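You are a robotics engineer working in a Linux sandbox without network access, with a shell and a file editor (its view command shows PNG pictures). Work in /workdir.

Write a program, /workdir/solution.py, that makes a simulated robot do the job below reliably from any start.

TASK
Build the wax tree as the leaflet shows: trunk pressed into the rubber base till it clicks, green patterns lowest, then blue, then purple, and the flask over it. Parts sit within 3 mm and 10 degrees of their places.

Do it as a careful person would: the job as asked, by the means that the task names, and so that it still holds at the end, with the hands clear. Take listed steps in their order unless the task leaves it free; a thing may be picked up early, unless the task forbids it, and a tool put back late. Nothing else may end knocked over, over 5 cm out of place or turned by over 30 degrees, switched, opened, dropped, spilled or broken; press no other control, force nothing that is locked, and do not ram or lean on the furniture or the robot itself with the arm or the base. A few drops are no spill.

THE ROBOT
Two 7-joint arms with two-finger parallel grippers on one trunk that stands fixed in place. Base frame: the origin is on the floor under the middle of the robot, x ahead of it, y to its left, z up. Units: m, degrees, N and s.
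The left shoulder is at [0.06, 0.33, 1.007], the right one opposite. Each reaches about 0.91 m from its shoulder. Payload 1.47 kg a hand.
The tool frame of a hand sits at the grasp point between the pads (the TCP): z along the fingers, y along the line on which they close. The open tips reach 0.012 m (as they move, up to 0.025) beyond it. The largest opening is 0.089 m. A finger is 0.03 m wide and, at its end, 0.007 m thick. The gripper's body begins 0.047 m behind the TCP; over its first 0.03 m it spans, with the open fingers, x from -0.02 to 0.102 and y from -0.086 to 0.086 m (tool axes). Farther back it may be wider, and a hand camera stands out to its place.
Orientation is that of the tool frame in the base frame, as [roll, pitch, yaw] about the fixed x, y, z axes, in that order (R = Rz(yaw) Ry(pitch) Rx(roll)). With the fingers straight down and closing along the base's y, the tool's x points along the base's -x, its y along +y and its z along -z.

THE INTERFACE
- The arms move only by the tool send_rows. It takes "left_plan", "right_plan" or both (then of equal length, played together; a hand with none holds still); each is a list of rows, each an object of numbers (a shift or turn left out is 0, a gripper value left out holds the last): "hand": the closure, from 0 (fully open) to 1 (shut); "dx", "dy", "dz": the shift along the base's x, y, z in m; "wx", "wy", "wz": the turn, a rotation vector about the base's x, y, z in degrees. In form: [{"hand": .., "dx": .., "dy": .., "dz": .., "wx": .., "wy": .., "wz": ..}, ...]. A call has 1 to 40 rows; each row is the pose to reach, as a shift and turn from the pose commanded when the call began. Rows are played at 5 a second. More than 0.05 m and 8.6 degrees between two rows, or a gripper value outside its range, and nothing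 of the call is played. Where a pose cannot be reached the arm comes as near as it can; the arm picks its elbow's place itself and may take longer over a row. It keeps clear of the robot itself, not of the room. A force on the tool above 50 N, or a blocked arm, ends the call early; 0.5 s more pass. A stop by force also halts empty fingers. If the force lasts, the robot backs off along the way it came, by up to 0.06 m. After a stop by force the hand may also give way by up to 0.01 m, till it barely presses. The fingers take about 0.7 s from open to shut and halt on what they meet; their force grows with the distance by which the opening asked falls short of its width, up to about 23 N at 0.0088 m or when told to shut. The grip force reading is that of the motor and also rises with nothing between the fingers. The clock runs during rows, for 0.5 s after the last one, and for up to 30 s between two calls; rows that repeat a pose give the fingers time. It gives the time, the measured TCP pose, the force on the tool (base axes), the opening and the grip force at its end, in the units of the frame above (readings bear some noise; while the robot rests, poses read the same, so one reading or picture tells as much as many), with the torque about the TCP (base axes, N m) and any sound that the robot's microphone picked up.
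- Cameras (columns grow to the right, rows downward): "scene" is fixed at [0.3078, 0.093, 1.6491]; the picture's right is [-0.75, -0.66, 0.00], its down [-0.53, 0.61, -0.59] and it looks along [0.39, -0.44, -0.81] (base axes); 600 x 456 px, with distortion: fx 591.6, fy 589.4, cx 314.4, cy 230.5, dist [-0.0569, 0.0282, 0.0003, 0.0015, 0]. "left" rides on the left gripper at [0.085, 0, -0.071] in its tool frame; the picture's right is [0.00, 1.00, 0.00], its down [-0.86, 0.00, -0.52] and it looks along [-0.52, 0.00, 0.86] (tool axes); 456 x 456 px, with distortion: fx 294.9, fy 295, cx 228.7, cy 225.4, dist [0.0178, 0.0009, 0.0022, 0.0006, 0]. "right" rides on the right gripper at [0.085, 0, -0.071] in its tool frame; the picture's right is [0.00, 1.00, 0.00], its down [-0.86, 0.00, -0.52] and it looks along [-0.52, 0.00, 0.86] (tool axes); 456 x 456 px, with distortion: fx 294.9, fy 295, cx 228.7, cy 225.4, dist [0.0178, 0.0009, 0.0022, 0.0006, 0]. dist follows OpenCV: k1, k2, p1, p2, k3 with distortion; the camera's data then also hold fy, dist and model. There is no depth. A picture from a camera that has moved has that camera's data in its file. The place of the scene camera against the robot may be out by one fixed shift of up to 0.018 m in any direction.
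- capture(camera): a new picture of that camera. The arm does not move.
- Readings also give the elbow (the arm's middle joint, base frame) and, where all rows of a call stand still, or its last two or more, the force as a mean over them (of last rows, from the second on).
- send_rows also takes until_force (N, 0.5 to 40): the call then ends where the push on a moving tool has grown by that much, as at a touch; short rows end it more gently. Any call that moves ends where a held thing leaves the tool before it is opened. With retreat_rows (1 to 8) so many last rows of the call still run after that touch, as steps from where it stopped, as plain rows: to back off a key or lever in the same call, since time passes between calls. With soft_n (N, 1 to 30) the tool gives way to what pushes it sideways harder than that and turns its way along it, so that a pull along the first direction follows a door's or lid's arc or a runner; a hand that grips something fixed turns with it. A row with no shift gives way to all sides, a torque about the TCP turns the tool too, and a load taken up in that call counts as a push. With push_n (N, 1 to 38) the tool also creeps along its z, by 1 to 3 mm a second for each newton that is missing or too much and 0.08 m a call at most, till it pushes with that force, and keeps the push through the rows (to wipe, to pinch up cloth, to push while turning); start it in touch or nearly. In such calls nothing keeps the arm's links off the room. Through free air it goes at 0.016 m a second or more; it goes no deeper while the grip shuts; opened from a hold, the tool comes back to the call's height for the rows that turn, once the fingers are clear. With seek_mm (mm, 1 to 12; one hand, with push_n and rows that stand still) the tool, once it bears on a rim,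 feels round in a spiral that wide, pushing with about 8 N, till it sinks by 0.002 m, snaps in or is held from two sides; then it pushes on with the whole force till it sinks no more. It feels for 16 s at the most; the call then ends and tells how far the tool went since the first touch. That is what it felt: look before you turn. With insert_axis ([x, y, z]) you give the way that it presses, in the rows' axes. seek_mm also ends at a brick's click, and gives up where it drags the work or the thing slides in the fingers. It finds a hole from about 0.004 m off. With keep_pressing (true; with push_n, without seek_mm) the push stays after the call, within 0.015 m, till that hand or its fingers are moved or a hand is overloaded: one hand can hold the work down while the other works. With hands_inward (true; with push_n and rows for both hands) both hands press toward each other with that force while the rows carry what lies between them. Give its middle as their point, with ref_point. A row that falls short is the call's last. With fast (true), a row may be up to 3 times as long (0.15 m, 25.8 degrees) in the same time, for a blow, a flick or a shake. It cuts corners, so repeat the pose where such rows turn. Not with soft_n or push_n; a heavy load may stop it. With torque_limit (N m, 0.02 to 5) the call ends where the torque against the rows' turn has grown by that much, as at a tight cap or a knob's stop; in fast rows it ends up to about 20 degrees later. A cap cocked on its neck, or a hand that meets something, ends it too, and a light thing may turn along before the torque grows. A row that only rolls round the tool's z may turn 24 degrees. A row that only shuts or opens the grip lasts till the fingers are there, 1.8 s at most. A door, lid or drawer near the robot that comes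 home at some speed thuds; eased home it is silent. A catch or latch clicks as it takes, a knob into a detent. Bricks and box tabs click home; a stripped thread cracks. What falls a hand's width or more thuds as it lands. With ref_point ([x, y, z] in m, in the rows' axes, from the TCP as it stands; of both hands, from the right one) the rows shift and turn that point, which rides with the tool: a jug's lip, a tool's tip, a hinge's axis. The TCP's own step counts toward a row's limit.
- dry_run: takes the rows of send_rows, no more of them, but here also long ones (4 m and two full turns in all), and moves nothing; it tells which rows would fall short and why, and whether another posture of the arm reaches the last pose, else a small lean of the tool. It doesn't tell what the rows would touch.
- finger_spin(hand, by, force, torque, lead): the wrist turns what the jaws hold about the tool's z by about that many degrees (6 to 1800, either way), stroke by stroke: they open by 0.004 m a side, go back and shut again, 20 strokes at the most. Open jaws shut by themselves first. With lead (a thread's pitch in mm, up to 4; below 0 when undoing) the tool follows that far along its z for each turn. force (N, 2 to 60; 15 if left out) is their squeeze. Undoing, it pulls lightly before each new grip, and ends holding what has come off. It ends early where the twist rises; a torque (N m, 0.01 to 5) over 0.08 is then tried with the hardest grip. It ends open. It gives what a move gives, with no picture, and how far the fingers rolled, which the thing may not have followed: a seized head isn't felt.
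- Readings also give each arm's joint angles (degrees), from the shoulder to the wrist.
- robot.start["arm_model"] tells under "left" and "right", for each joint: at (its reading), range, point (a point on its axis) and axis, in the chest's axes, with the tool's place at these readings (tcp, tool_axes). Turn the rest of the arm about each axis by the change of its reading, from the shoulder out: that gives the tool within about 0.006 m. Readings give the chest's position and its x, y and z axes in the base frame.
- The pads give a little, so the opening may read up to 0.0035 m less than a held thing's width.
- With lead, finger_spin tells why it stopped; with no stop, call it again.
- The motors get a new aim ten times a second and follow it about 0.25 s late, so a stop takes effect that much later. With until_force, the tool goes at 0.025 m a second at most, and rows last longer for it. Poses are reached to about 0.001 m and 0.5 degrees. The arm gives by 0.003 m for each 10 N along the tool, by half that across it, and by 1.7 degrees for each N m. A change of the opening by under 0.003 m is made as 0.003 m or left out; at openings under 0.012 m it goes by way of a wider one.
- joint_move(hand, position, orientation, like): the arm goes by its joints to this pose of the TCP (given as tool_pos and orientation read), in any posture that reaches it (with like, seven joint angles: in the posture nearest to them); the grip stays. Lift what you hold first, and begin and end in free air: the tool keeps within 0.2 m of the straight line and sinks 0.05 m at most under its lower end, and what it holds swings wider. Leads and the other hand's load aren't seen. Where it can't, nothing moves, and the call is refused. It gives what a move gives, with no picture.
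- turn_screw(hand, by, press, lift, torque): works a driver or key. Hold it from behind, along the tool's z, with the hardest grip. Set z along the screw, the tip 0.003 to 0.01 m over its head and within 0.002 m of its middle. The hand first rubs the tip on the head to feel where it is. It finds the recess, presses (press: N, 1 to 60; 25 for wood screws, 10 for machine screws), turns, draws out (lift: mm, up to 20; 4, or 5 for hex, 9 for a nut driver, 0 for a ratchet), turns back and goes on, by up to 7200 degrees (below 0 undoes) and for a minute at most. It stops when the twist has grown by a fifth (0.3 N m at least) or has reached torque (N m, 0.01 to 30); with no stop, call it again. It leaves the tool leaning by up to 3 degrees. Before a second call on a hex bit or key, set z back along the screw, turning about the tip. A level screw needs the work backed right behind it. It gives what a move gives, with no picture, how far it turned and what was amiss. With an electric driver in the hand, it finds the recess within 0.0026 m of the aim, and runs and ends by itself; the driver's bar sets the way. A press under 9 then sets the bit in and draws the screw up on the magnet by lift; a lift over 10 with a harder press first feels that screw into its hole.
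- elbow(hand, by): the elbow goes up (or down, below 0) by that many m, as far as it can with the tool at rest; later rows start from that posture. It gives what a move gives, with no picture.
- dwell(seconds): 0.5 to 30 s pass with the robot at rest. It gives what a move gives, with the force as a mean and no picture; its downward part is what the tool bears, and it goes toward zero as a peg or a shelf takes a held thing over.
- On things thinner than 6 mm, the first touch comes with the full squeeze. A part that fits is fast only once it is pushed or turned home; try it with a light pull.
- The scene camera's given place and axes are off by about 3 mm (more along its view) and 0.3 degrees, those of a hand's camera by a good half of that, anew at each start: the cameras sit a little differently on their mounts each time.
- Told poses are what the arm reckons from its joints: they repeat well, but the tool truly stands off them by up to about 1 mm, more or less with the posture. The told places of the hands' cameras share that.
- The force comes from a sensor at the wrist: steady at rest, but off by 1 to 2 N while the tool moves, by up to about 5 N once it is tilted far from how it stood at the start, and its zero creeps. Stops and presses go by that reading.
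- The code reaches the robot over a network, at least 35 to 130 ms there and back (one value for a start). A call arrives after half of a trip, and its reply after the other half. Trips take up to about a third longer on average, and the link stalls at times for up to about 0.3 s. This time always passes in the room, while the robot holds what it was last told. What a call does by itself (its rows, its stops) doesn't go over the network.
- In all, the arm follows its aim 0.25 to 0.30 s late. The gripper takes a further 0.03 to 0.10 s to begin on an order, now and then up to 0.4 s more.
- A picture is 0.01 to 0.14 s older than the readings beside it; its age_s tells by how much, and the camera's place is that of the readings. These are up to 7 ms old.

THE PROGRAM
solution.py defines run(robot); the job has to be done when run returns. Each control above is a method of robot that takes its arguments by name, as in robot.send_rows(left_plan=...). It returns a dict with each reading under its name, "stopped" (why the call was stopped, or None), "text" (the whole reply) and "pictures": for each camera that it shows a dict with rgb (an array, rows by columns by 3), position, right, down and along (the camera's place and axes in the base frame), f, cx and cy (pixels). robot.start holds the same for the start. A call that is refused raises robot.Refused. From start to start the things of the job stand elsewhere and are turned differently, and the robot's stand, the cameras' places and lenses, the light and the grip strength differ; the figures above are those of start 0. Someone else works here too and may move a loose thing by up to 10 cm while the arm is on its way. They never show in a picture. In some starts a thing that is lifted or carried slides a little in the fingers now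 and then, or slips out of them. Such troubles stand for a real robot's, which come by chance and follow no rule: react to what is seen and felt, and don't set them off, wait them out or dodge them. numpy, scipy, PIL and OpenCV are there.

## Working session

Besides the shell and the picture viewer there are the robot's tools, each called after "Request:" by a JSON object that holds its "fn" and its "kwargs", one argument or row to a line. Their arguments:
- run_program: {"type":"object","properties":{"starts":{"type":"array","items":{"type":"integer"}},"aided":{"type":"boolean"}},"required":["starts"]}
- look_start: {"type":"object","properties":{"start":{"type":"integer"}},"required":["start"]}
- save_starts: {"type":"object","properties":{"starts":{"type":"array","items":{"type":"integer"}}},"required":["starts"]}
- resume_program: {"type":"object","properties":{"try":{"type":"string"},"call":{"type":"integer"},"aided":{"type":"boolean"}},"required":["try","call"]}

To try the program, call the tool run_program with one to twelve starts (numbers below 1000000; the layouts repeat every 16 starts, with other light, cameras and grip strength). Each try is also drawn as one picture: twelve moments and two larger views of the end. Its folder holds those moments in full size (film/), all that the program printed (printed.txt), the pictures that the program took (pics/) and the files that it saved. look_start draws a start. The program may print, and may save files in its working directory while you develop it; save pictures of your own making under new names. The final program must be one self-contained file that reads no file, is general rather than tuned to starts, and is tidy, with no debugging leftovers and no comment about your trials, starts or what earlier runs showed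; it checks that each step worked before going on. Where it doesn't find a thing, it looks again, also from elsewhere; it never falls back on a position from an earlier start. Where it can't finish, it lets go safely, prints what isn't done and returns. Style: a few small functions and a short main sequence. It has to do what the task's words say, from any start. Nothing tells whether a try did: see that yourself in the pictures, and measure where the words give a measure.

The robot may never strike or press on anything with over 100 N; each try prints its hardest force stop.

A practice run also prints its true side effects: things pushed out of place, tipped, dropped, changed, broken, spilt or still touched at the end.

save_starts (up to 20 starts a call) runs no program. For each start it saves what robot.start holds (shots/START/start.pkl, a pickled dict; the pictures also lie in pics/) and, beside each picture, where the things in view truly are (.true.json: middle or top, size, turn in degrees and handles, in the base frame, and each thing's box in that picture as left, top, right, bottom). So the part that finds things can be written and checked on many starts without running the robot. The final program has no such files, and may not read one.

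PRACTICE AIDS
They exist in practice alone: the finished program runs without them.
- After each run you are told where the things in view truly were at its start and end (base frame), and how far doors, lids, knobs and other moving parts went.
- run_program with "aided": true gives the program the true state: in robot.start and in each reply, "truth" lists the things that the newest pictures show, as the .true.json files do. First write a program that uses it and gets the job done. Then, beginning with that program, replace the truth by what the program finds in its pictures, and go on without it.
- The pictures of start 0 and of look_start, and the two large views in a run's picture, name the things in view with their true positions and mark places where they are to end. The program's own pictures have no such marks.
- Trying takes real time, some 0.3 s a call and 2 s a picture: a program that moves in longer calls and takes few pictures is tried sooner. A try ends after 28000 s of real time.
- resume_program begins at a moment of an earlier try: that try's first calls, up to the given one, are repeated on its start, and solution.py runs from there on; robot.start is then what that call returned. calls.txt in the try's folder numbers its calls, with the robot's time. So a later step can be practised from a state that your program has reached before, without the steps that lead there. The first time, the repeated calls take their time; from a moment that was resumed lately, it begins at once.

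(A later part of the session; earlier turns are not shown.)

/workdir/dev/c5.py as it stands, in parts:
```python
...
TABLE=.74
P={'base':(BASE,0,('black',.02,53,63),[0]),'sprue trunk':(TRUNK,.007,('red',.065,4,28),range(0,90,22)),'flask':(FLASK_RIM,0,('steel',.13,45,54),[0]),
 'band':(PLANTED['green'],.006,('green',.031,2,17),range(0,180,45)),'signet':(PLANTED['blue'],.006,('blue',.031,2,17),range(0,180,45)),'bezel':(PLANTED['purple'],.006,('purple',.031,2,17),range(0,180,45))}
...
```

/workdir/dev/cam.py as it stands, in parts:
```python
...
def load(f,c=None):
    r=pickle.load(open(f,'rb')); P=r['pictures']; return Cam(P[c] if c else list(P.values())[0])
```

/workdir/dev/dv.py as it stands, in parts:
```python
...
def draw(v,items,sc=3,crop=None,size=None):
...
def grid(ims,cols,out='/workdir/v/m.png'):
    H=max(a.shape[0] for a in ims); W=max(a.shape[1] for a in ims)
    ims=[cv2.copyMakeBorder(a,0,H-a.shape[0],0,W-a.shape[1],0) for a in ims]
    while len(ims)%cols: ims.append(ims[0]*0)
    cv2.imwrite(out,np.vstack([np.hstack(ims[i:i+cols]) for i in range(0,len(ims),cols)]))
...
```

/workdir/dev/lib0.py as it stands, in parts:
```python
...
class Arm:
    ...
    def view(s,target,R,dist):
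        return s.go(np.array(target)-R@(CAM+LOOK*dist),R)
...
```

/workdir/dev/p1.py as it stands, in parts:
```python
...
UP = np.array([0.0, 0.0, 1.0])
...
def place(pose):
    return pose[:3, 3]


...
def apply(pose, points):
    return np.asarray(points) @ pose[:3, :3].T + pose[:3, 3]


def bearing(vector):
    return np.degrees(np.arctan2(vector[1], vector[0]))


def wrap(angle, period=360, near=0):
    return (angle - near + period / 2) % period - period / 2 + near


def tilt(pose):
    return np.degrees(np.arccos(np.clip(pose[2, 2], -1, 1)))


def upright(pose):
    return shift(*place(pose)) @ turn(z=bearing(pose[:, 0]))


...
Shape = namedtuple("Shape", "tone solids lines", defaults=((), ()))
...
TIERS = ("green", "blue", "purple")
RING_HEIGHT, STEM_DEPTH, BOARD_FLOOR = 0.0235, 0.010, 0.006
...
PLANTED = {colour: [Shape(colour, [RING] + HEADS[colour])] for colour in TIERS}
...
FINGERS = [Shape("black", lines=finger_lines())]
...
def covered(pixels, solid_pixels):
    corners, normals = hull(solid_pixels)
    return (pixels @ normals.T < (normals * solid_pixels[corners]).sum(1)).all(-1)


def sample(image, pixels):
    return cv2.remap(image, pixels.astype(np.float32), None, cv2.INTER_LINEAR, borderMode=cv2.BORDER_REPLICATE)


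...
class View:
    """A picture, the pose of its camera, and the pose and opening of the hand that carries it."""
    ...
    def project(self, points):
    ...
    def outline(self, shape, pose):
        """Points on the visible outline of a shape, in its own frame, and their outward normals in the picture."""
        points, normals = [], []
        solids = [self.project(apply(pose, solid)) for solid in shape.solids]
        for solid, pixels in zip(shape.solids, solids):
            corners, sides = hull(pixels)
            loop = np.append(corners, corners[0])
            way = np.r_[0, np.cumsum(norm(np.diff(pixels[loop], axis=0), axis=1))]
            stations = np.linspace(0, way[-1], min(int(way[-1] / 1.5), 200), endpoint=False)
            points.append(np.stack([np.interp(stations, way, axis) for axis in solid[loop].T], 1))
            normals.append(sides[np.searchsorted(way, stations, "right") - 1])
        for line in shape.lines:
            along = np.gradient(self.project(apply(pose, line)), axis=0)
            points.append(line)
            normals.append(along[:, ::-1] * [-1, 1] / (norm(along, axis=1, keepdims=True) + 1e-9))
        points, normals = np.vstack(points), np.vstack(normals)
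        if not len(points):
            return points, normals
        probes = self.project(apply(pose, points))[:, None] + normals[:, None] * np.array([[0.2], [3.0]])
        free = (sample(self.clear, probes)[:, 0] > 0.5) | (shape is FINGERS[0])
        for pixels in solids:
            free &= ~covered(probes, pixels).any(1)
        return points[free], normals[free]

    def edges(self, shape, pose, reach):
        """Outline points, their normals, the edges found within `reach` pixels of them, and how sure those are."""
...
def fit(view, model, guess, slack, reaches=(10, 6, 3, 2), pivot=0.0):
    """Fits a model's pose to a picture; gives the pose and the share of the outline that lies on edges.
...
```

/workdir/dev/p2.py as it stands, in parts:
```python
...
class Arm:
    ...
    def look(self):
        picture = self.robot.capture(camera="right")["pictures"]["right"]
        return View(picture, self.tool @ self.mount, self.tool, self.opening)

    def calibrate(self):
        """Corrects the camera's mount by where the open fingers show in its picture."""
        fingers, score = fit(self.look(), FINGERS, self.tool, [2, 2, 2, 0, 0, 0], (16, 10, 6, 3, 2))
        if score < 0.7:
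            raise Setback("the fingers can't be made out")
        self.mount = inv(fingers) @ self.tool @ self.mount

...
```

```bash
cd /workdir/runs; ls -d 0*; for s in 1 4 7; do echo == $s; grep -E "PUSH" 010_start$s/log.txt | sed -E 's/ pattern//; s/host-seen \[[^]]*\]//; s/ +/ /g' | cut -c1-150 | head -$((s==1?34:16)); done
```

```text
002_start0
003_start0
004_start0
005_start0
006_start0
007_start0
008_start1
008_start12
008_start13
008_start4
008_start7
008_start8
010_start1
010_start4
010_start7
== 1
c28 PUSH trunk nudge [0. 0.] felt [0.3 0.15 2.87] seen [ 0.67 0.13 3.38 -0.13 0.14 0.64] hand [ 0.46 -0.27 118.68]
c66 PUSH green nudge [0. 0.] felt [-0.36 -0.51 -3.63] seen [ 4.04 -0.24 -2.39 0.4 -3.06 0.78] hand [ 2.55 0.32 45.21]
c106 PUSH green nudge [0. 0.] felt [-0.02 -0.06 7.38] seen [-0.58 -0. 6.99 0.63 2.58 0.22] hand [ 0.64 -0.32 45.69]
c111 PUSH green nudge [0.8 0. ] felt [ 0.67 -0.33 -2.34] seen [ 8.59 -0.67 -2.18 -1.69 -12.81 0.91] hand [ 2.62 0.35 45.25]
c138 PUSH green nudge [0. 0.] felt [-0.38 -0.02 7.18] seen [-0.19 -0.42 6.98 -0.53 0.84 0.07] hand [ 2.69 -0.03 46.71]
c143 PUSH green nudge [0.8 0. ] felt [ 0.74 -0.05 -3.19] seen [ 2.82 -0.51 -2.79 -0.28 0.16 0.16] hand [ 3.22 0.1 46.51]
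c186 PUSH green nudge [0. 0.] felt [ 0.07 -0.65 -3.58] seen [ 6.86 -0.56 0.07 -0.7 -12.62 -0.18] hand [ 2.81 0.18 45.59]
c213 PUSH blue nudge [0. 0.] felt [-0.18 -0.31 6.16] seen [-0.17 -0.35 6.07 0.58 0.22 0.09] hand [ 1.81 -0.69 49.03]
c218 PUSH blue nudge [0.8 0. ] felt [ 0.25 -0.17 5.97] seen [ 0.12 0.16 6.28 0.94 0.43 -0.03] hand [ 1.56 -0.86 49.51]
c223 PUSH blue nudge [-0.8 0. ] felt [-1.46 -0.42 7.17] seen [ 0.41 0.08 6.08 0.8 -2.26 0.12] hand [ 3.11 -0.7 48.1 ]
c228 PUSH blue nudge [0. 0.] felt [-0.05 -0.01 5.8 ] seen [-0.1 0.33 6.27 0.33 -0.47 0.03] hand [ 1.82 -0.56 49.35]
c233 PUSH blue nudge [1.6 0. ] felt [ 1.58 0.03 -3.56] seen [ 3.4 0.03 -3.8 0.42 0.34 -0.27] hand [ 2.63 -0.61 48.37]
c273 PUSH blue nudge [0. 0.] felt [-0.22 0.16 5.94] seen [ 0.24 0.15 5.89 -0.56 -0.14 0.37] hand [ 1.01 0.61 49.38]
c278 PUSH blue nudge [0.8 0. ] felt [ 1.08 0.03 -4.17] seen [ 3.58 -0.06 -3.27 0.49 1.3 -0.34] hand [ 1.35 0.36 49.16]
c305 PUSH blue nudge [0. 0.] felt [-0.91 -0.28 6.21] seen [-0.58 -0.32 5.65 0.24 0.2 0. ] hand [ 1.3 -0.02 48.86]
c310 PUSH blue nudge [0.8 0. ] felt [0.73 0.18 5.93] seen [1.03 0.33 5.75 0.5 0.41 0.35] hand [ 1.44 -0.21 48.79]
c315 PUSH blue nudge [-0.8 0. ] felt [-1.1 -0.24 8.22] seen [ 0.45 -0.18 6.32 0.22 -1.23 0.01] hand [ 3.02 -0.01 46.81]
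c320 PUSH blue nudge [0. 0.] felt [-0.48 -0.02 -3.1 ] seen [ 6.51 -0.28 -0.27 -0.6 -12.01 0.27] hand [ 2.96 0.04 46.8 ]
c361 PUSH blue nudge [0. 0.] felt [ 0.07 -0.38 7.01] seen [ 0.89 -0.39 6.11 -0.09 -0.44 -0.56] hand [ 1.35 0.25 48.17]
c366 PUSH blue nudge [0.8 0. ] felt [ 1.4 0.24 -4.17] seen [ 3.61 -0.01 -3.4 -0.22 0.79 0.26] hand [ 1.43 0.4 48.46]
c393 PUSH purple nudge [0. 0.] felt [-4.6 -1.5 4.67] seen [-4.88 -1.39 4.72 1.5 1.76 -3.01] hand [16.24 1.41 50.51]
c398 PUSH purple nudge [0.8 0. ] felt [-3.35 -0.98 9.05] seen [-3.37 -0.98 8.85 2.24 2.06 -3.71] hand [16.18 1.27 50.6 ]
c403 PUSH purple nudge [-0.8 0. ] felt [-4.94 -0.84 2.46] seen [-2.58 -0.41 2.69 1.63 -1.47 -3. ] hand [15.73 1.24 51.39]
c430 PUSH purple nudge [0. 0.] felt [-0.95 0.07 9.82] seen [-6.79 0.24 13.08 0.65 2.64 -0.66] hand [14.66 0.1 40.53]
c435 PUSH purple nudge [0.8 0. ] felt [ 0.59 0.7 10.48] seen [-3.44 0.67 13.41 0.91 0.14 -0.92] hand [14.33 0.32 41.4 ]
c440 PUSH purple nudge [-0.8 0. ] felt [-0.79 0.16 0.62] seen [ 0.63 -0.1 0.51 0.03 -0.66 -0.18] hand [13.63 0.39 42.45]
c480 PUSH purple nudge [0. 0.] felt [29.76 21.9 17.11] seen [ 29.33 21.72 16.97 -27.04 -6.36 74.06] hand [13.44 0.13 42.91]
c485 PUSH purple nudge [0.8 0. ] felt [30.88 22.8 16.93] seen [ 30.91 23.03 16.46 -27.55 -5.88 74.37] hand [13.48 0.19 42.82]
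c490 PUSH purple nudge [-0.8 0. ] felt [28.64 22.41 16.79] seen [ 28.7 22.21 16.54 -27.49 -6. 74.19] hand [13.29 0.18 43.14]
c495 PUSH purple nudge [0. 0.] felt [29.95 22.65 16.87] seen [ 30.23 22.89 16.44 -27.91 -6.18 74.35] hand [13.13 0.19 43.4 ]
c500 PUSH purple nudge [1.6 0. ] felt [30.47 23.28 16.74] seen [ 30.37 23.17 16.71 -27.94 -5.91 73.8 ] hand [12.85 0.21 43.83]
c505 PUSH purple nudge [-1.6 0. ] felt [27.96 23.49 16.57] seen [ 27.98 23.78 16.53 -28.1 -5.85 73.88] hand [12.66 0.19 44.19]
c510 PUSH purple nudge [0. 0.8] felt [28.64 25.13 16.74] seen [ 28.61 24.88 16.6 -28.04 -6.01 73.78] hand [12.47 0.19 44.5 ]
c515 PUSH purple nudge [ 0. -0.8] felt [28.96 23.54 16.55] seen [ 28.73 23.48 16.62 -28.47 -6.15 73.96] hand [12.36 0.21 44.69]
== 4
c28 PUSH trunk nudge [0. 0.] felt [-0.64 0.4 3.43] seen [-1.37 -0.11 4.01 -0.07 -0.19 -0.13] hand [ 1.96 -0.81 117.27]
c66 PUSH green nudge [0. 0.] felt [ 0.21 0.12 -3.69] seen [ 8.71 0.43 -2.65 0.64 -11.27 -0.58] hand [ 3.17 -0.04 45.56]
c107 PUSH green nudge [0. 0.] felt [-0.17 -0.23 6.69] seen [-0.19 -0.08 6.76 0.33 1.09 -0.32] hand [ 2.3 -0.16 45.38]
c112 PUSH green nudge [0.8 0. ] felt [ 0.57 0.26 -4.03] seen [ 9.22 0.21 -2.84 0.47 -13.1 -0.6 ] hand [ 2.72 -0.18 45.27]
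c139 PUSH green nudge [0. 0.] felt [-0.14 -0.17 7.08] seen [ 0.08 -0.19 7.42 0.18 -0.02 0.01] hand [ 3.84 -0.27 44.6 ]
c144 PUSH green nudge [0.8 0. ] felt [ 0.47 0.29 -2.1 ] seen [ 8.4 -0.19 -1.73 0.38 -13.68 -0.45] hand [ 4.63 -0.47 43.67]
c185 PUSH green nudge [0. 0.] felt [ 0.11 -0.34 7.26] seen [0.74 0.2 6.34 1.32 0.75 0.24] hand [ 3.07 -0.36 45.15]
c190 PUSH green nudge [0.8 0. ] felt [ 1.06 0.03 -4.5 ] seen [ 9.45 -0.77 -3.78 -0.35 -11.33 -1.01] hand [ 2.74 -0.72 45.53]
c217 PUSH blue nudge [0. 0.] felt [-0.44 0.06 6.99] seen [-0.02 0.38 7.09 0.54 2.14 0.22] hand [ 2.56 0.06 45.72]
c222 PUSH blue nudge [0.8 0. ] felt [ 1.03 -0.57 -3.04] seen [ 6.35 -0.57 0.74 -0.29 -11.28 0.27] hand [ 2.92 -0.09 45.77]
c262 PUSH blue nudge [0. 0.] felt [-0.57 0.18 8.01] seen [ 0.44 0.67 7.29 -0.35 -0.53 0.74] hand [ 3.28 -0.55 45.17]
c267 PUSH blue nudge [0.8 0. ] felt [ 0.68 0.06 -2.5 ] seen [ 6.01 -0.14 0.79 0.24 -10.47 0.33] hand [ 3.38 -0.56 45.08]
c294 PUSH blue nudge [0. 0.] felt [-0.25 0.05 7.21] seen [ 0.83 0.03 7.16 0.08 -0.01 0.32] hand [ 2.61 -0.11 45.56]
c299 PUSH blue nudge [0.8 0. ] felt [ 1.14 -0.15 -3.12] seen [ 5.76 -0.74 1.13 -0.95 -10.9 0.68] hand [ 2.53 -0.3 45.93]
c340 PUSH blue nudge [0. 0.] felt [-0.13 -0.1 7.97] seen [-0.23 -0.01 7.37 0.52 1.41 0.4 ] hand [ 2.52 -0.03 45.63]
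c345 PUSH blue nudge [0.8 0. ] felt [ 0.94 -0.14 -2.21] seen [ 5.99 -0.32 0.87 0.25 -10.58 0.17] hand [ 2.91 -0.22 45.35]
== 7
c28 PUSH trunk nudge [0. 0.] felt [ 0.6 -0.23 3.97] seen [ 1.01 -0.16 3.47 -0.03 -0.38 0.2 ] hand [ 0.78 -0.49 117.62]
c66 PUSH green nudge [0. 0.] felt [-0.27 -0.04 -3.49] seen [ 3.7 0.28 -2.14 0.25 -2.86 -0.06] hand [ 3.7 -0.02 44.85]
c105 PUSH green nudge [0. 0.] felt [-0. -0.62 7.53] seen [-0.11 -0.78 6.95 -1.6 1.84 0.26] hand [ 1.51 0.15 47.34]
c110 PUSH green nudge [0.8 0. ] felt [ 1.39 -0.62 -2.22] seen [ 3.11 -0.15 -2.88 -0.36 -0. 0.28] hand [ 1.93 0.03 47.24]
c137 PUSH green nudge [0. 0.] felt [ 0.5 0.02 -2.83] seen [ 2.63 -0.22 -1.85 -1.04 -1.28 0.52] hand [ 3.91 0.22 45.9 ]
c177 PUSH green nudge [0. 0.] felt [-0.12 0.51 -4.64] seen [ 4.87 -0.26 -2.98 -0.14 -3.04 -0.22] hand [ 2.97 -0.09 45.84]
c204 PUSH blue nudge [0. 0.] felt [ 0.07 -0.22 6.92] seen [ 0.35 0.13 6.38 -0.22 0.7 0.89] hand [ 1.71 0.06 47.32]
c209 PUSH blue nudge [0.8 0. ] felt [ 1.12 -0.04 -3.62] seen [ 4.13 -0.34 -1.66 -0.97 -3.66 -0.05] hand [ 2.01 -0.03 47.75]
c248 PUSH blue nudge [0. 0.] felt [-0.42 0.31 8.11] seen [ 0.3 -0.28 6.68 -0.82 2.28 -0.14] hand [ 2.33 0.12 49.35]
c253 PUSH blue nudge [0.8 0. ] felt [ 1.12 0. -3.62] seen [ 4.23 -0.17 -2.03 -0.81 -3.32 0.04] hand [ 2.25 0.42 50.13]
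c280 PUSH blue nudge [0. 0.] felt [-0.45 -0.07 -2.02] seen [ 4.76 -0.47 -0.33 -0.62 -7. -0.27] hand [ 2.68 0.5 45.18]
c320 PUSH blue nudge [0. 0.] felt [ 0.13 -0.11 -3.53] seen [ 4. -0.75 -0.95 -1.48 -4.55 -0. ] hand [ 2.7 0.33 46.2 ]
c347 PUSH purple nudge [0. 0.] felt [-0.05 0.43 6.85] seen [-2.06 0.31 8.79 0.68 5.66 1.07] hand [ 9.17 0.41 46.69]
c352 PUSH purple nudge [0.8 0. ] felt [0.74 0.29 0.89] seen [ 0.62 1.1 -2.45 0.73 -2.44 -2.14] hand [11.11 0.3 43.65]
```

```bash
cd /workdir/dev; cat >> dv.py <<'E'
_C={}
def rec(run,i):
    f=f'/workdir/runs/{run}/views{i//10:02d}.pkl'
    if f not in _C: _C[f]=pickle.load(open(f,'rb'))
    return _C[f][i%10]
def recs(run):
    return [r for f in sorted(glob.glob(f'/workdir/runs/{run}/views*.pkl')) for r in pickle.load(open(f,'rb'))]
def vw(r):
    return View(dict(r['picture'],rgb=cv2.imdecode(r['picture']['rgb'],1)),r['tool']@r['mount'],r['tool'],r['opening'])
E
cat > show.py <<'E'
# show.py run cols scale size ids... ; id may be N, N:cx,cy, or -N... 'r' suffix = raw
from dv import *
run,cols,sc,size=sys.argv[1],int(sys.argv[2]),int(sys.argv[3]),int(sys.argv[4]); ims=[]
for a in sys.argv[5:]:
    if '_' in a: run=a; continue
    raw=a.endswith('r'); a=a.rstrip('r'); c=(228,228) if size>300 else (228,235)
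    if ':' in a: a,c=a.split(':'); c=list(map(int,c.split(',')))
    r=rec(run,int(a)); v=vw(r); items=[] if raw else [([Shape(*m) for m in M],T) for M,g,T,q in r['fits']]
    im=draw(v,items,sc,(c[0]-size//2,c[1]-size//2,c[0]+size//2,c[1]+size//2)).copy(); cv2.putText(im,run[4:]+' v'+a,(5,18),0,.6,(0,0,255),2); ims.append(im)
grid(ims,cols)
E
sed -n '/^c196 /,/^c238 /p' ../runs/010_start1/log.txt | sed -E 's/ +/ /g' | cut -c1-190 | head -32
```

```text
c196 fit v40 blue q 0.92 at [ 632.9 -266.3 746. ] yaw 82.5 tilt 0.0 d [ 0.91 -0.26 0.02 0. 0. 82.45]
c198 mv [ 632.5 -269.2 925. ] yaw 82 err [ 0.22 -0.15 -0.1 0.1 0. 0.05] f [-0.4 0.3 0.3] w 0.0248 [ -6 23 14 95 -6 63 -72]
c199 mv [ 632.5 -269.2 820.5] yaw 82 err [-0.25 0.11 0.42 0.1 0. 0.05] f [-0.4 0.5 0.4] w 0.0248 [ -5 31 13 101 -9 49 -71]
c200 fit v41 blue q 0.88 at [ 630.9 -271.5 746. ] yaw 80.6 tilt 6.7 d [-5.43 1.29 -0.07 -0.15 6.7 -1.82]
c201 mv [ 630.8 -271.7 812.3] yaw 81 err [-0.13 -0.26 -0.21 0.1 -0. -0.29] f [-0.4 0.4 0.5] w 0.0248 [ -5 31 13 102 -9 48 -69]
c202 mv [ 630.8 -271.7 790.3] yaw 81 {'until_force': 6} err [-0.25 0.27 -0.21 0.1 -0. -0.19] f [-0.4 0.5 0.4] w 0.0248 [ -5 33 12 102 -9 45 -69]
c204 mv [ 630.8 -271.7 806.3] yaw 81 err [-0.2 -0.04 -0.41 0. 0. -0.19] f [-0.2 0.4 0.3] w 0.0104 [ -5 32 12 102 -9 47 -69]
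c205 mv [ 630.8 -271.7 925. ] yaw 81 err [ 0. -0.68 -0.6 0. 0. -0.19] f [-0.4 0.5 0.3] w 0.0104 [ -6 22 14 95 -6 63 -71]
c206 mv [ 657.6 -357.3 925. ] yaw -28 err [ 0.1 -0.08 0.1 -0.13 0.17 -0.04] f [-0.8 -0.2 -0.2] w 0.0104 [ 30 14 -34 123 -69 12 92]
c207 mv [ 657.6 -357.3 855.1] yaw -28 err [-0.6 0.64 0.39 -0.13 0.07 -0.04] f [-0.6 -0.2 -0.2] w 0.0104 [ 32 25 -38 119 -90 5 118]
c208 fit v42 blue q 0.86 at [ 689.2 -374.4 822. ] yaw 151.4 tilt 48.1 d [ 0.93 -0.46 -3.65 -1.01 2.82 -0.29]
c208 fit v42 red+black q 0.89 at [ 711.6 -385.9 752.2] yaw 61.8 tilt 0.1 d [-0.08 0.95 -0.14 0.17 0.03 -0.14]
c209 mv [ 666.4 -361.4 849.5] yaw -28 err [ 0.47 -0.28 -0.11 0. 0.07 -0.07] f [-0.7 0. -0.2] w 0.0104 [ 27 26 -33 119 -73 7 100]
c210 fit v43 blue q 0.82 at [ 697. -377.6 814.9] yaw 151.8 tilt 45.3 d [ 0.53 -0.22 -0.55 -0.48 0.19 -0.01]
c210 fit v43 red+black q 0.87 at [ 712.2 -385.7 752.4] yaw 62.2 tilt 0.1 d [ 0.39 -0.48 0.19 0. -0. 0.34]
c211 mv [ 667.1 -361.5 850.6] yaw -28 err [ 0.07 -0.03 0.45 -0.15 -0.04 -0.06] f [-0.5 -0.2 -0.2] w 0.0104 [ 26 26 -32 119 -71 7 98]
c212 ! send_rows stopped in row 10 (right hand): the force on the tool changed by as much as was asked; the None
c212 mv [ 677.7 -367.1 838.6] yaw -28 {'until_force': 3} HALT err [ 0.21 -0.43 -0.02 -0.15 -0.04 -0.06] f [-0.8 0.3 0.1] w 0.0104 [ 26 27 -32 118 -71 7 98]
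c213 fit v44 blue q 0.93 at [ 701.5 -380.1 810.4] yaw 152.2 tilt 45.3 d [ 0.23 0.24 -0.21 0.41 0.27 0.04]
c213 fit v44 red+black q 0.90 at [ 712. -386. 752.2] yaw 62.2 tilt 0.1 d [-0.28 0.05 -0.23 -0.02 0. 0.03]
c213 PUSH blue pattern nudge [0. 0.] felt [-0.18 -0.31 6.16] host-seen [-0.4 -0.59 6.28] seen [-0.17 -0.35 6.07 0.58 0.22 0.09] hand [ 1.81 -0.69 49.03]
c214 mv [ 665.2 -360.5 852.7] yaw -28 err [ 0.41 -0.06 -0.17 -0.05 -0.04 -0.06] f [-0.8 -0.1 -0.2] w 0.0104 [ 26 25 -32 119 -71 8 98]
c215 fit v45 blue q 0.78 at [ 695.5 -376.9 817.4] yaw 151.6 tilt 45.3 d [ 0.27 -0.16 -0.47 -0.28 0.32 -0.41]
c215 fit v45 red+black q 0.89 at [ 712. -385.9 752. ] yaw 62.1 tilt 0.1 d [-0.22 0.08 -0.45 -0.01 0. -0.11]
c216 mv [ 666.5 -361.2 850.3] yaw -27 err [-0.13 -0.25 0.23 0. -0.02 -0.05] f [-0.6 -0.1 0. ] w 0.0104 [ 26 25 -31 119 -70 8 96]
c217 ! send_rows stopped in row 10 (right hand): the force on the tool changed by as much as was asked; the None
c217 mv [ 677.2 -366.8 838.3] yaw -27 {'until_force': 3} HALT err [ 0.57 -0.22 -0.04 -0.06 -0.02 0.02] f [-0.8 0.2 0.2] w 0.0104 [ 25 27 -31 118 -70 7 97]
c218 fit v46 blue q 0.88 at [ 701. -380.4 810.3] yaw 152.1 tilt 45.5 d [-0.33 0.38 0.42 0.73 0.49 0.11]
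c218 fit v46 red+black q 0.90 at [ 712.1 -385.9 752.2] yaw 62.2 tilt 0.1 d [-0. -0.09 0.22 -0.03 -0.01 0.19]
c218 PUSH blue pattern nudge [0.8 0. ] felt [ 0.25 -0.17 5.97] host-seen [ 0.44 -0.22 5.86] seen [ 0.12 0.16 6.28 0.94 0.43 -0.03] hand [ 1.56 -0.86 49.51]
c219 mv [ 664.7 -360.2 852.4] yaw -27 err [ 0.11 0.11 0.22 -0.06 -0.02 0.02] f [-0.7 -0.1 -0.2] w 0.0104 [ 26 25 -32 119 -70 8 96]
c220 fit v47 blue q 0.75 at [ 694.8 -377.2 818.5] yaw 152.2 tilt 47.4 d [-1.62 0.1 1.32 0.11 2.4 0.17]
```

```bash
cd /workdir/dev; python show.py 010_start1 4 4 110 41:228,225 42:228,225 43r:228,225 44r:228,225 8:228,225 9r:228,225 10r:228,225 11r:228,170; grep -E "fit v(8|9|10|11) " ../runs/010_start1/log.txt | cut -c1-60
```

```text
c46 fit v8 red+black q 0.96 at [ 705.3 -381.3  752.3] yaw 0.
c49 fit v9 green q 0.98 at [ 594.2 -217.8  746. ] yaw 78.9 t
c53 fit v10 green q 0.93 at [ 592.9 -219.9  744.7] yaw 80.9 
c61 fit v11 green q 0.87 at [ 686.1 -362.2  798.4] yaw 135.4
c61 fit v11 red+black q 0.94 at [ 704.3 -380.7  751.8] yaw 0Traceback (most recent call last):
  File "/workdir/dev/show.py", line 8, in <module>
    r=rec(run,int(a)); v=vw(r); items=[] if raw else [([Shape(*m) for m in M],T) for M,g,T,q in r['fits']]
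              ~~~^^^
ValueError: invalid literal for int() with base 10: '43r'
```

View /workdir/v/m.png

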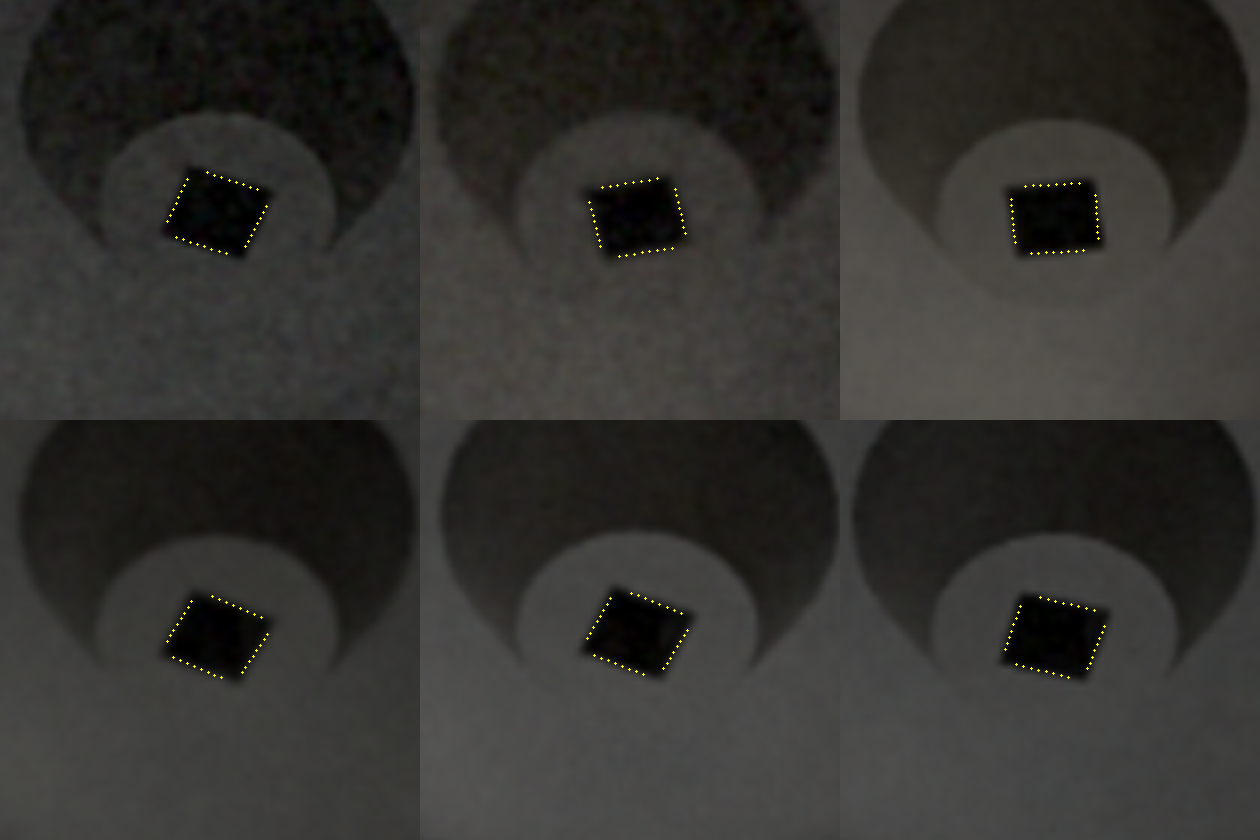

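```bash
cd /workdir/dev; sed -i "s/raw=a.endswith('r'); a=a.rstrip('r');/raw='r' in a; a=a.replace('r','');/; s/else (228,235)/else (228,222)/" show.py; rm ../v/m.png; python show.py 010_start1 4 4 104 41 42 43r 44r 10 11 12r 13r
```

```text
(no output)
```

View /workdir/v/m.png

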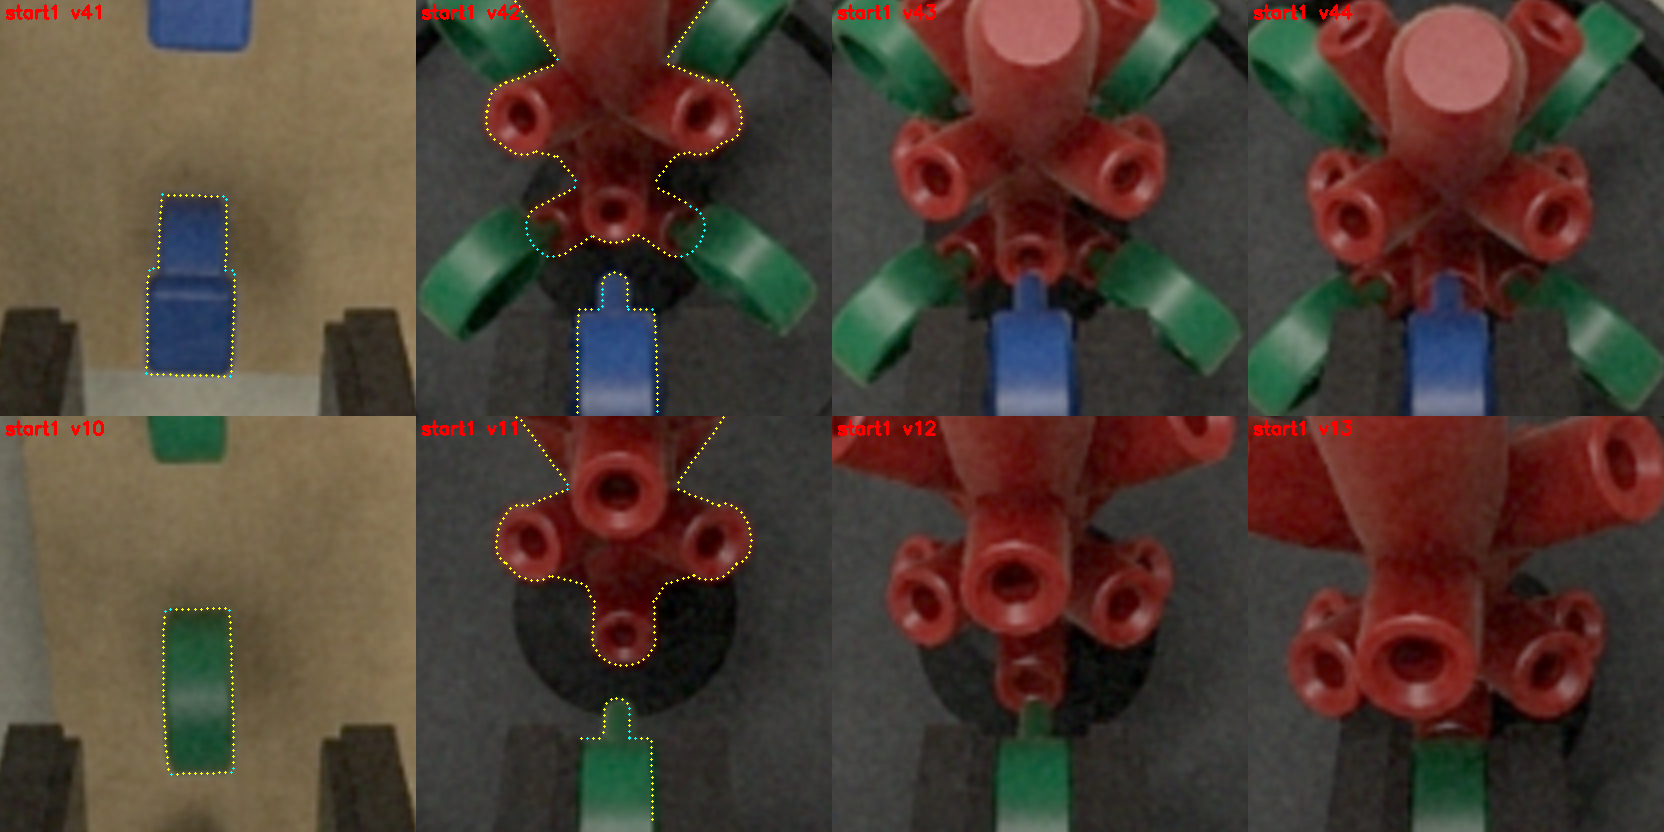

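```bash
cd /workdir/dev; python - <<'E'
s=open('p1.py').read()
s=s.replace('''np.array([[0.2], [3.0]])
        free = (sample(self.clear, probes)[:, 0] > 0.5) | (shape is FINGERS[0])
        for pixels in solids:
            free &= ~covered(probes, pixels).any(1)''','''np.array([[-2.5], [0.2], [3.0]])
        free = sample(self.clear, probes)[:, 0] > 0.5
        for pixels in solids:
            free &= ~covered(probes[:, 1:], pixels).any(1)''')
open('p1.py','w').write(s)
s=open('p2.py').read()
s=s.replace('''        fingers, score = fit(self.look(), FINGERS''','''        view = self.look()
        view.clear[:] = 1
        fingers, score = fit(view, FINGERS''')
open('p2.py','w').write(s)
E
grep -E "fit v[0-9]+ purple" ../runs/010_start7/log.txt | sed -E 's/ +/ /g' | cut -c1-150;  tail -22 ../runs/010_start7/log.txt | head -12 | sed -E 's/ +/ /g' | cut -c1-170; python show.py 010_start1 4 4 100 43r:228,255 42:228,255 12r:228,255 11:228,255  010_start7 66:228,225 67:228,255 68r:228,255 69r:228,255
```

```text
c330 fit v67 purple q 0.87 at [ 664.7 -198.6 746. ] yaw -112.2 tilt 0.0 d [ -1.32 -2.58 -0.05 -0. -0. -112.19]
c334 fit v68 purple q 0.70 at [ 663.4 -201.6 745.5] yaw -111.4 tilt 3.4 d [ 3.3 -0.09 -0.45 -0.54 -3.35 0.76]
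c342 fit v69 purple q 0.73 at [ 679.2 -437.6 852.6] yaw -120.6 tilt 48.6 d [-0.28 0.53 -0.4 1.12 3.41 -0.15]
c344 fit v70 purple q 0.74 at [ 683.1 -428.9 837.9] yaw -119.9 tilt 39.7 d [ 3.52 -0.16 -2.48 -0.46 -5.27 0.4 ]
c347 fit v71 purple q 0.76 at [ 686.2 -425. 841. ] yaw -118.7 tilt 50.6 d [-2.2 -0. 2.08 0.55 5.74 0.91]
c349 fit v72 purple q 0.80 at [ 682.8 -430. 847.9] yaw -118.3 tilt 51.9 d [-2.79 -0.07 2.28 0.36 7.07 1.1 ]
c352 fit v73 purple q 0.40 at [ 690.1 -420.2 831.1] yaw -123.2 tilt 42.4 d [-0.43 0.92 -3.19 0.63 -2.79 -2.15]
c374 fit v76 purple q 0.83 at [711.4 -81.1 745.9] yaw 65.9 tilt 0.0 d [ 1.43 2.87 -0.05 0. 0. 65.88]
c378 fit v77 purple q 0.92 at [709.8 -83.7 745.5] yaw 68.5 tilt 2.5 d [-3.04 0.48 -0.5 -0.05 2.53 2.58]
c371 mv [ 692.2 -413.9 901.5] yaw -7 err [-0.24 -0.14 0.4 0. -0.1 0.14] f [ 0.1 0.3 -0.1] w 0.0239 [-14 37 10 77 -6 67 3]
c372 mv [ 692.2 -413.9 1000. ] yaw -7 err [ 0.02 -0.47 0.5 0. -0.1 0.14] f [0. 0.5 0. ] w 0.0239 [-14 36 10 62 -6 82 3]
c374 fit v76 purple q 0.83 at [711.4 -81.1 745.9] yaw 65.9 tilt 0.0 d [ 1.43 2.87 -0.05 0. 0. 65.88]
c376 mv [713.2 -77.2 925. ] yaw 66 err [-47.66 -7.89 -28.52 -1.97 10.79 15.1 ] f [-1.1 -1.4 0.2] w 0.0239 [ 20 60 14 24 -21 101 -27]
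c377 mv [713.2 -77.2 820.2] yaw 66 err [-46.59 -8.7 -28.05 -1.86 10.71 15.08] f [ 0.2 0.2 -0.3] w 0.0239 [ 18 53 10 55 -17 78 -23]
c378 fit v77 purple q 0.92 at [709.8 -83.7 745.5] yaw 68.5 tilt 2.5 d [-3.04 0.48 -0.5 -0.05 2.53 2.58]
c379 mv [711.7 -78.7 811.7] yaw 68 err [-46.68 -9.98 -29. -1.84 10.7 15.16] f [-0.2 -0.2 0.1] w 0.0239 [ 17 52 10 58 -18 76 -25]
c380 mv [711.7 -78.7 789.7] yaw 68 {'until_force': 6} err [-46.32 -10.01 -28.28 -1.84 10.7 15.16] f [-0.1 0.2 0. ] w 0.0239 [ 17 53 10 60 -18 73 -24]
c381 EXC Traceback (most recent call last):
 File "solution.py", line 606, in run
 try: _run(_R(robot))
 ~~~~^^^^^^^^^^^
```

View /workdir/v/m.png

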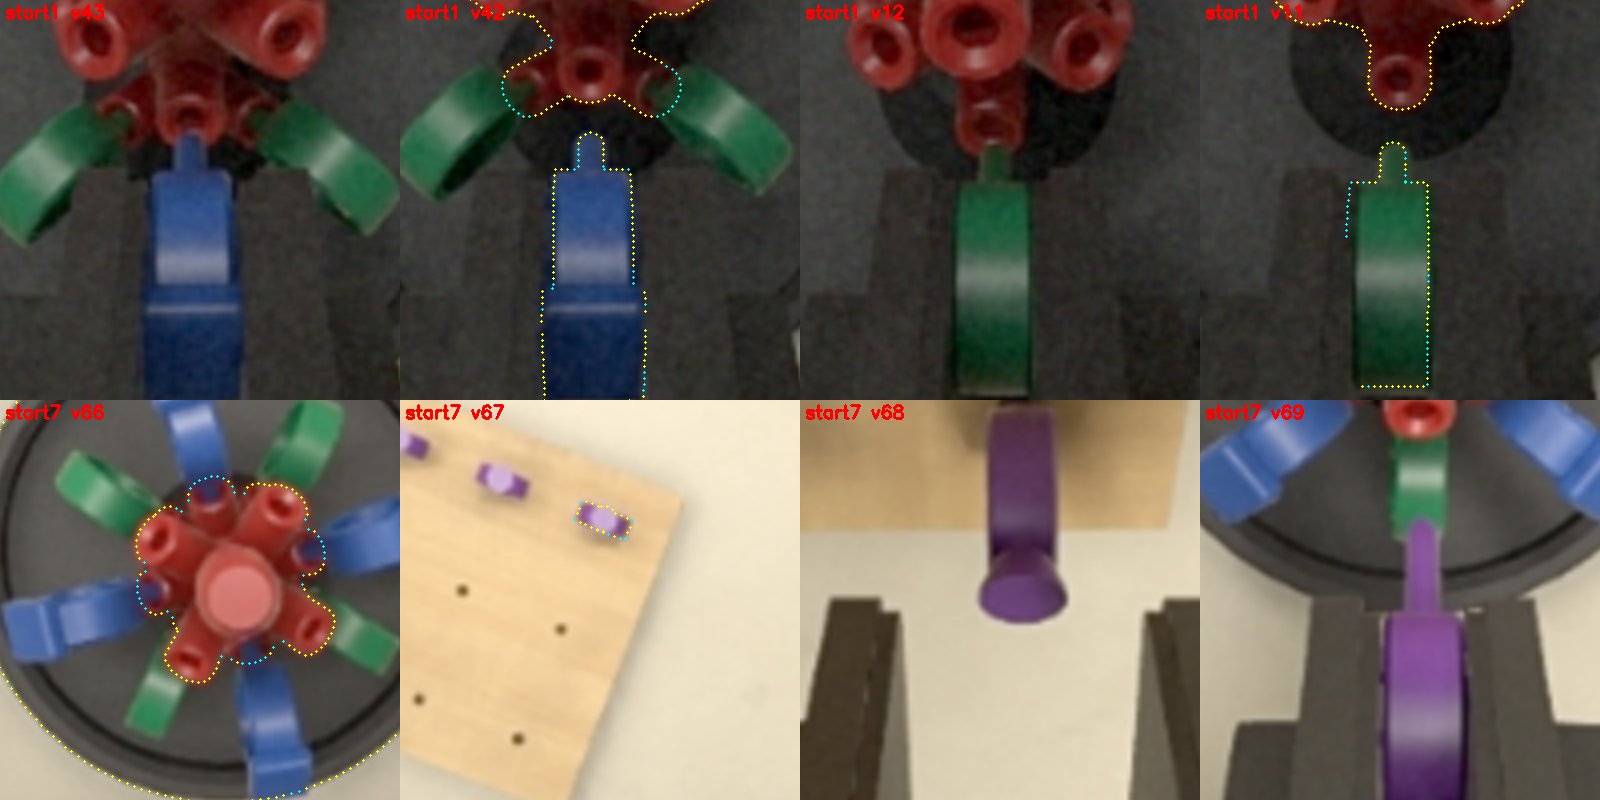

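```bash
cd /workdir/dev; cat >> dv.py <<'E'
NAMES={'green':'band','blue':'signet','purple':'bezel'}; HALF={'green':.017,'blue':.0185,'purple':.01975}
def things(r,n):
    T=r['truth'] or []; T=T['things'] if isinstance(T,dict) else T
    return [t for t in T if n in t['name']]
E
cat > c6.py <<'E'
from dv import *
# standing patterns in hover views: mean edge residual by part of the outline, with z fixed at truth
for c in TIERS:
    for run in ['010_start1','010_start4','010_start7']:
        out=[]
        for r in recs(run):
            if len(r['fits'])==1 and r['fits'][0][0][0][0]==c and r['tool'][2,3]<.9:
                v=vw(r); T=r['fits'][0][2]; g=upright(T); g[:3,3]=apply(T,UP*RING_HEIGHT); g[2,3]=.746
                T,q=fit(v,PLANTED[c],g,[5,5,0,1,3*(c!='green'),5],pivot=RING_HEIGHT); P,N,E,s=v.edges(PLANTED[c][0],T,2)
                d=((E-v.project(apply(T,P)))*N).sum(1)*norm(apply(T,P)-place(v.camera),axis=1)/.295
                ring=(abs(P[:,1])<.00401)&(np.hypot(P[:,0],P[:,2]-RING_HEIGHT)<.01051); side=abs(N[:,0])>.9; end=abs(N[:,1])>.9
                m=lambda k:np.median(d[k]) if k.any() else np.nan
                out.append([(m(ring&side&(N[:,0]>0))+m(ring&side&(N[:,0]<0)))/2,m(ring&end&(N[:,1]<0)),m(end&(N[:,1]>0)),m(~ring&side),tilt(T),q])
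        print(c,run,np.mean(out,0),np.std(out,0),len(out))
for run in ['010_start1','010_start7']:
  for i,r in enumerate(recs(run)):
    if len(r['fits'])==2 and r['fits'][0][0][0][0] in TIERS and r['opening']<.012 and (run[-1]=='7'):
        c=r['fits'][0][0][0][0]; T=r['fits'][0][2]; U=r['fits'][1][2]; tr=things(r,'sprue trunk'); ps=things(r,NAMES[c])
        if not tr or not ps: continue
        off=apply(U,UP*.054)-tr[0]['centre']; mine=apply(T,UP*HALF[c]); p=min(ps,key=lambda p:norm(p['centre']-mine))
        print(run[4:],i,c,'err cam',(mine-off-p['centre'])@(r['tool']@r['mount'])[:3,:3]*1000,'tilt',round(tilt(T),1),p['tilt'],'yaw',round(wrap(bearing(T[:,0])-p['yaw'],180),1),'treeoff',(off*1000).round(1))
E
python c6.py
```

```text
green 010_start1 [-0.02 -0.22 -0.23   nan  0.1   0.91] [0.01 0.03 0.05  nan 0.1  0.02] 4
green 010_start4 [-0.02 -0.33 -0.36   nan  0.08  0.83] [0.01 0.08 0.04  nan 0.04 0.  ] 4
green 010_start7 [ 0.01 -0.3  -0.32   nan  0.15  0.88] [0.01 0.05 0.05  nan 0.05 0.02] 4
blue 010_start1 [ 0.01 -0.09 -0.07  0.1   6.94  0.88] [0.01 0.02 0.01 0.01 0.13 0.02] 4
blue 010_start4 [-0.   -0.15 -0.06  0.03  7.87  0.86] [0.01 0.03 0.03 0.02 0.45 0.02] 4
blue 010_start7 [-0.01 -0.09 -0.07  0.09  8.66  0.87] [0.02 0.04 0.   0.03 0.4  0.01] 4
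purple 010_start1 [ 0.   -0.22 -0.25  0.13  9.09  0.89] [0.03 0.18 0.21 0.04 1.53 0.05] 3
purple 010_start4 [-0.17 -0.92 -0.1   0.07  7.03  0.78] [0.02 0.07 0.09 0.   3.29 0.06] 2
purple 010_start7 [-0.1  -0.46  0.    0.11  3.25  0.81] [0.08 0.43 0.   0.04 0.5  0.11] 2
start7 11 green err cam [0.34 0.34 0.19] tilt 48.4 45 yaw -0.2 treeoff [0.7 1.3 0.4]
start7 12 green err cam [0.56 0.81 3.43] tilt 43.7 42 yaw -0.0 treeoff [0.6 1.5 0.4]
start7 13 green err cam [-0.62  0.67  4.68] tilt 42.1 43 yaw 0.5 treeoff [0.3 0.9 0.3]
start7 18 green err cam [-0.18  1.35  3.57] tilt 47.6 45 yaw 0.1 treeoff [ 0.5  0.6 -0.1]
start7 19 green err cam [0.26 0.81 4.11] tilt 43.8 42 yaw -0.8 treeoff [0.4 0.7 0.1]
start7 20 green err cam [0.32 1.27 4.39] tilt 46.8 43 yaw -0.3 treeoff [0.6 0.7 0.3]
start7 21 green err cam [0.56 0.87 3.82] tilt 45.5 43 yaw -0.4 treeoff [0.6 0.5 0. ]
start7 22 green err cam [0.31 0.49 5.43] tilt 44.9 42 yaw 0.5 treeoff [0.4 1.1 0.3]
start7 26 green err cam [0.39 0.66 3.15] tilt 48.5 45 yaw -0.1 treeoff [0.3 1.3 0. ]
start7 27 green err cam [0.33 0.03 3.73] tilt 44.4 42 yaw 0.0 treeoff [0.3 1.2 0.5]
start7 28 green err cam [0.36 0.27 4.11] tilt 43.7 42 yaw 0.6 treeoff [-0.   0.8  0.4]
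start7 33 green err cam [-0.54  0.82  4.15] tilt 48.4 45 yaw 0.6 treeoff [ 0.4  0.9 -0.1]
start7 34 green err cam [0.01 0.88 4.05] tilt 43.1 41 yaw 0.5 treeoff [0.5 0.8 0.3]
start7 35 green err cam [-0.63  0.92  6.05] tilt 41.9 43 yaw 0.0 treeoff [-0.1  1.2  0.3]
start7 39 blue err cam [0.32 0.56 5.02] tilt 48.2 45 yaw 0.6 treeoff [0.2 1.5 0.5]
start7 40 blue err cam [0.11 0.89 4.95] tilt 44.3 42 yaw 1.1 treeoff [0.4 1.3 0.1]
start7 41 blue err cam [0.68 1.29 5.81] tilt 45.5 42 yaw 1.5 treeoff [0.6 1.4 0.1]
start7 42 blue err cam [0.82 0.76 5.38] tilt 46.0 42 yaw 1.0 treeoff [0.7 1.4 0.1]
start7 43 blue err cam [0.7  1.49 5.16] tilt 41.1 41 yaw 1.0 treeoff [0.7 1.3 0.2]
start7 48 blue err cam [0.35 0.6  2.31] tilt 47.2 45 yaw -0.2 treeoff [ 0.3  1.4 -0.1]
start7 49 blue err cam [0.33 0.95 3.21] tilt 42.8 43 yaw -0.4 treeoff [ 0.6  1.2 -0.2]
start7 50 blue err cam [0.21 0.5  5.09] tilt 47.1 45 yaw -0.1 treeoff [0.4 0.9 0.2]
start7 51 blue err cam [0.7  1.07 4.18] tilt 46.0 45 yaw 0.3 treeoff [0.3 1.3 0.1]
start7 52 blue err cam [-0.13  0.76  4.71] tilt 41.5 43 yaw 0.0 treeoff [-0.   1.5  0.1]
start7 56 blue err cam [-0.75  0.58  5.26] tilt 48.6 45 yaw -0.3 treeoff [-0.   0.8  0.7]
start7 57 blue err cam [0.07 0.51 2.36] tilt 45.3 41 yaw -0.2 treeoff [0.1 0.6 0.4]
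start7 58 blue err cam [0.22 2.35 3.84] tilt 37.9 41 yaw -0.2 treeoff [ 1.   1.3 -0. ]
start7 63 blue err cam [-0.23  0.36  3.39] tilt 47.4 45 yaw -0.6 treeoff [0.5 0.9 0.3]
start7 64 blue err cam [0.3  1.39 3.42] tilt 44.5 43 yaw 1.0 treeoff [0.5 0.8 0.2]
start7 65 blue err cam [0.05 2.01 3.26] tilt 40.3 43 yaw 1.7 treeoff [0.2 1.1 0.2]
start7 69 purple err cam [0.8  0.63 2.66] tilt 48.6 45 yaw -0.6 treeoff [0.1 1.  0.3]
start7 70 purple err cam [-0.05 -0.85  5.22] tilt 39.7 42 yaw 0.1 treeoff [0.1 1.1 0.3]
start7 71 purple err cam [-0.14  1.    4.09] tilt 50.6 47 yaw 1.3 treeoff [0.2 1.  0.6]
start7 72 purple err cam [0.42 1.03 3.22] tilt 51.9 47 yaw 1.7 treeoff [0.2 0.9 0.2]
start7 73 purple err cam [ 1.04 -3.1   4.24] tilt 42.4 39 yaw -1.2 treeoff [0.3 0.9 0.5]
```

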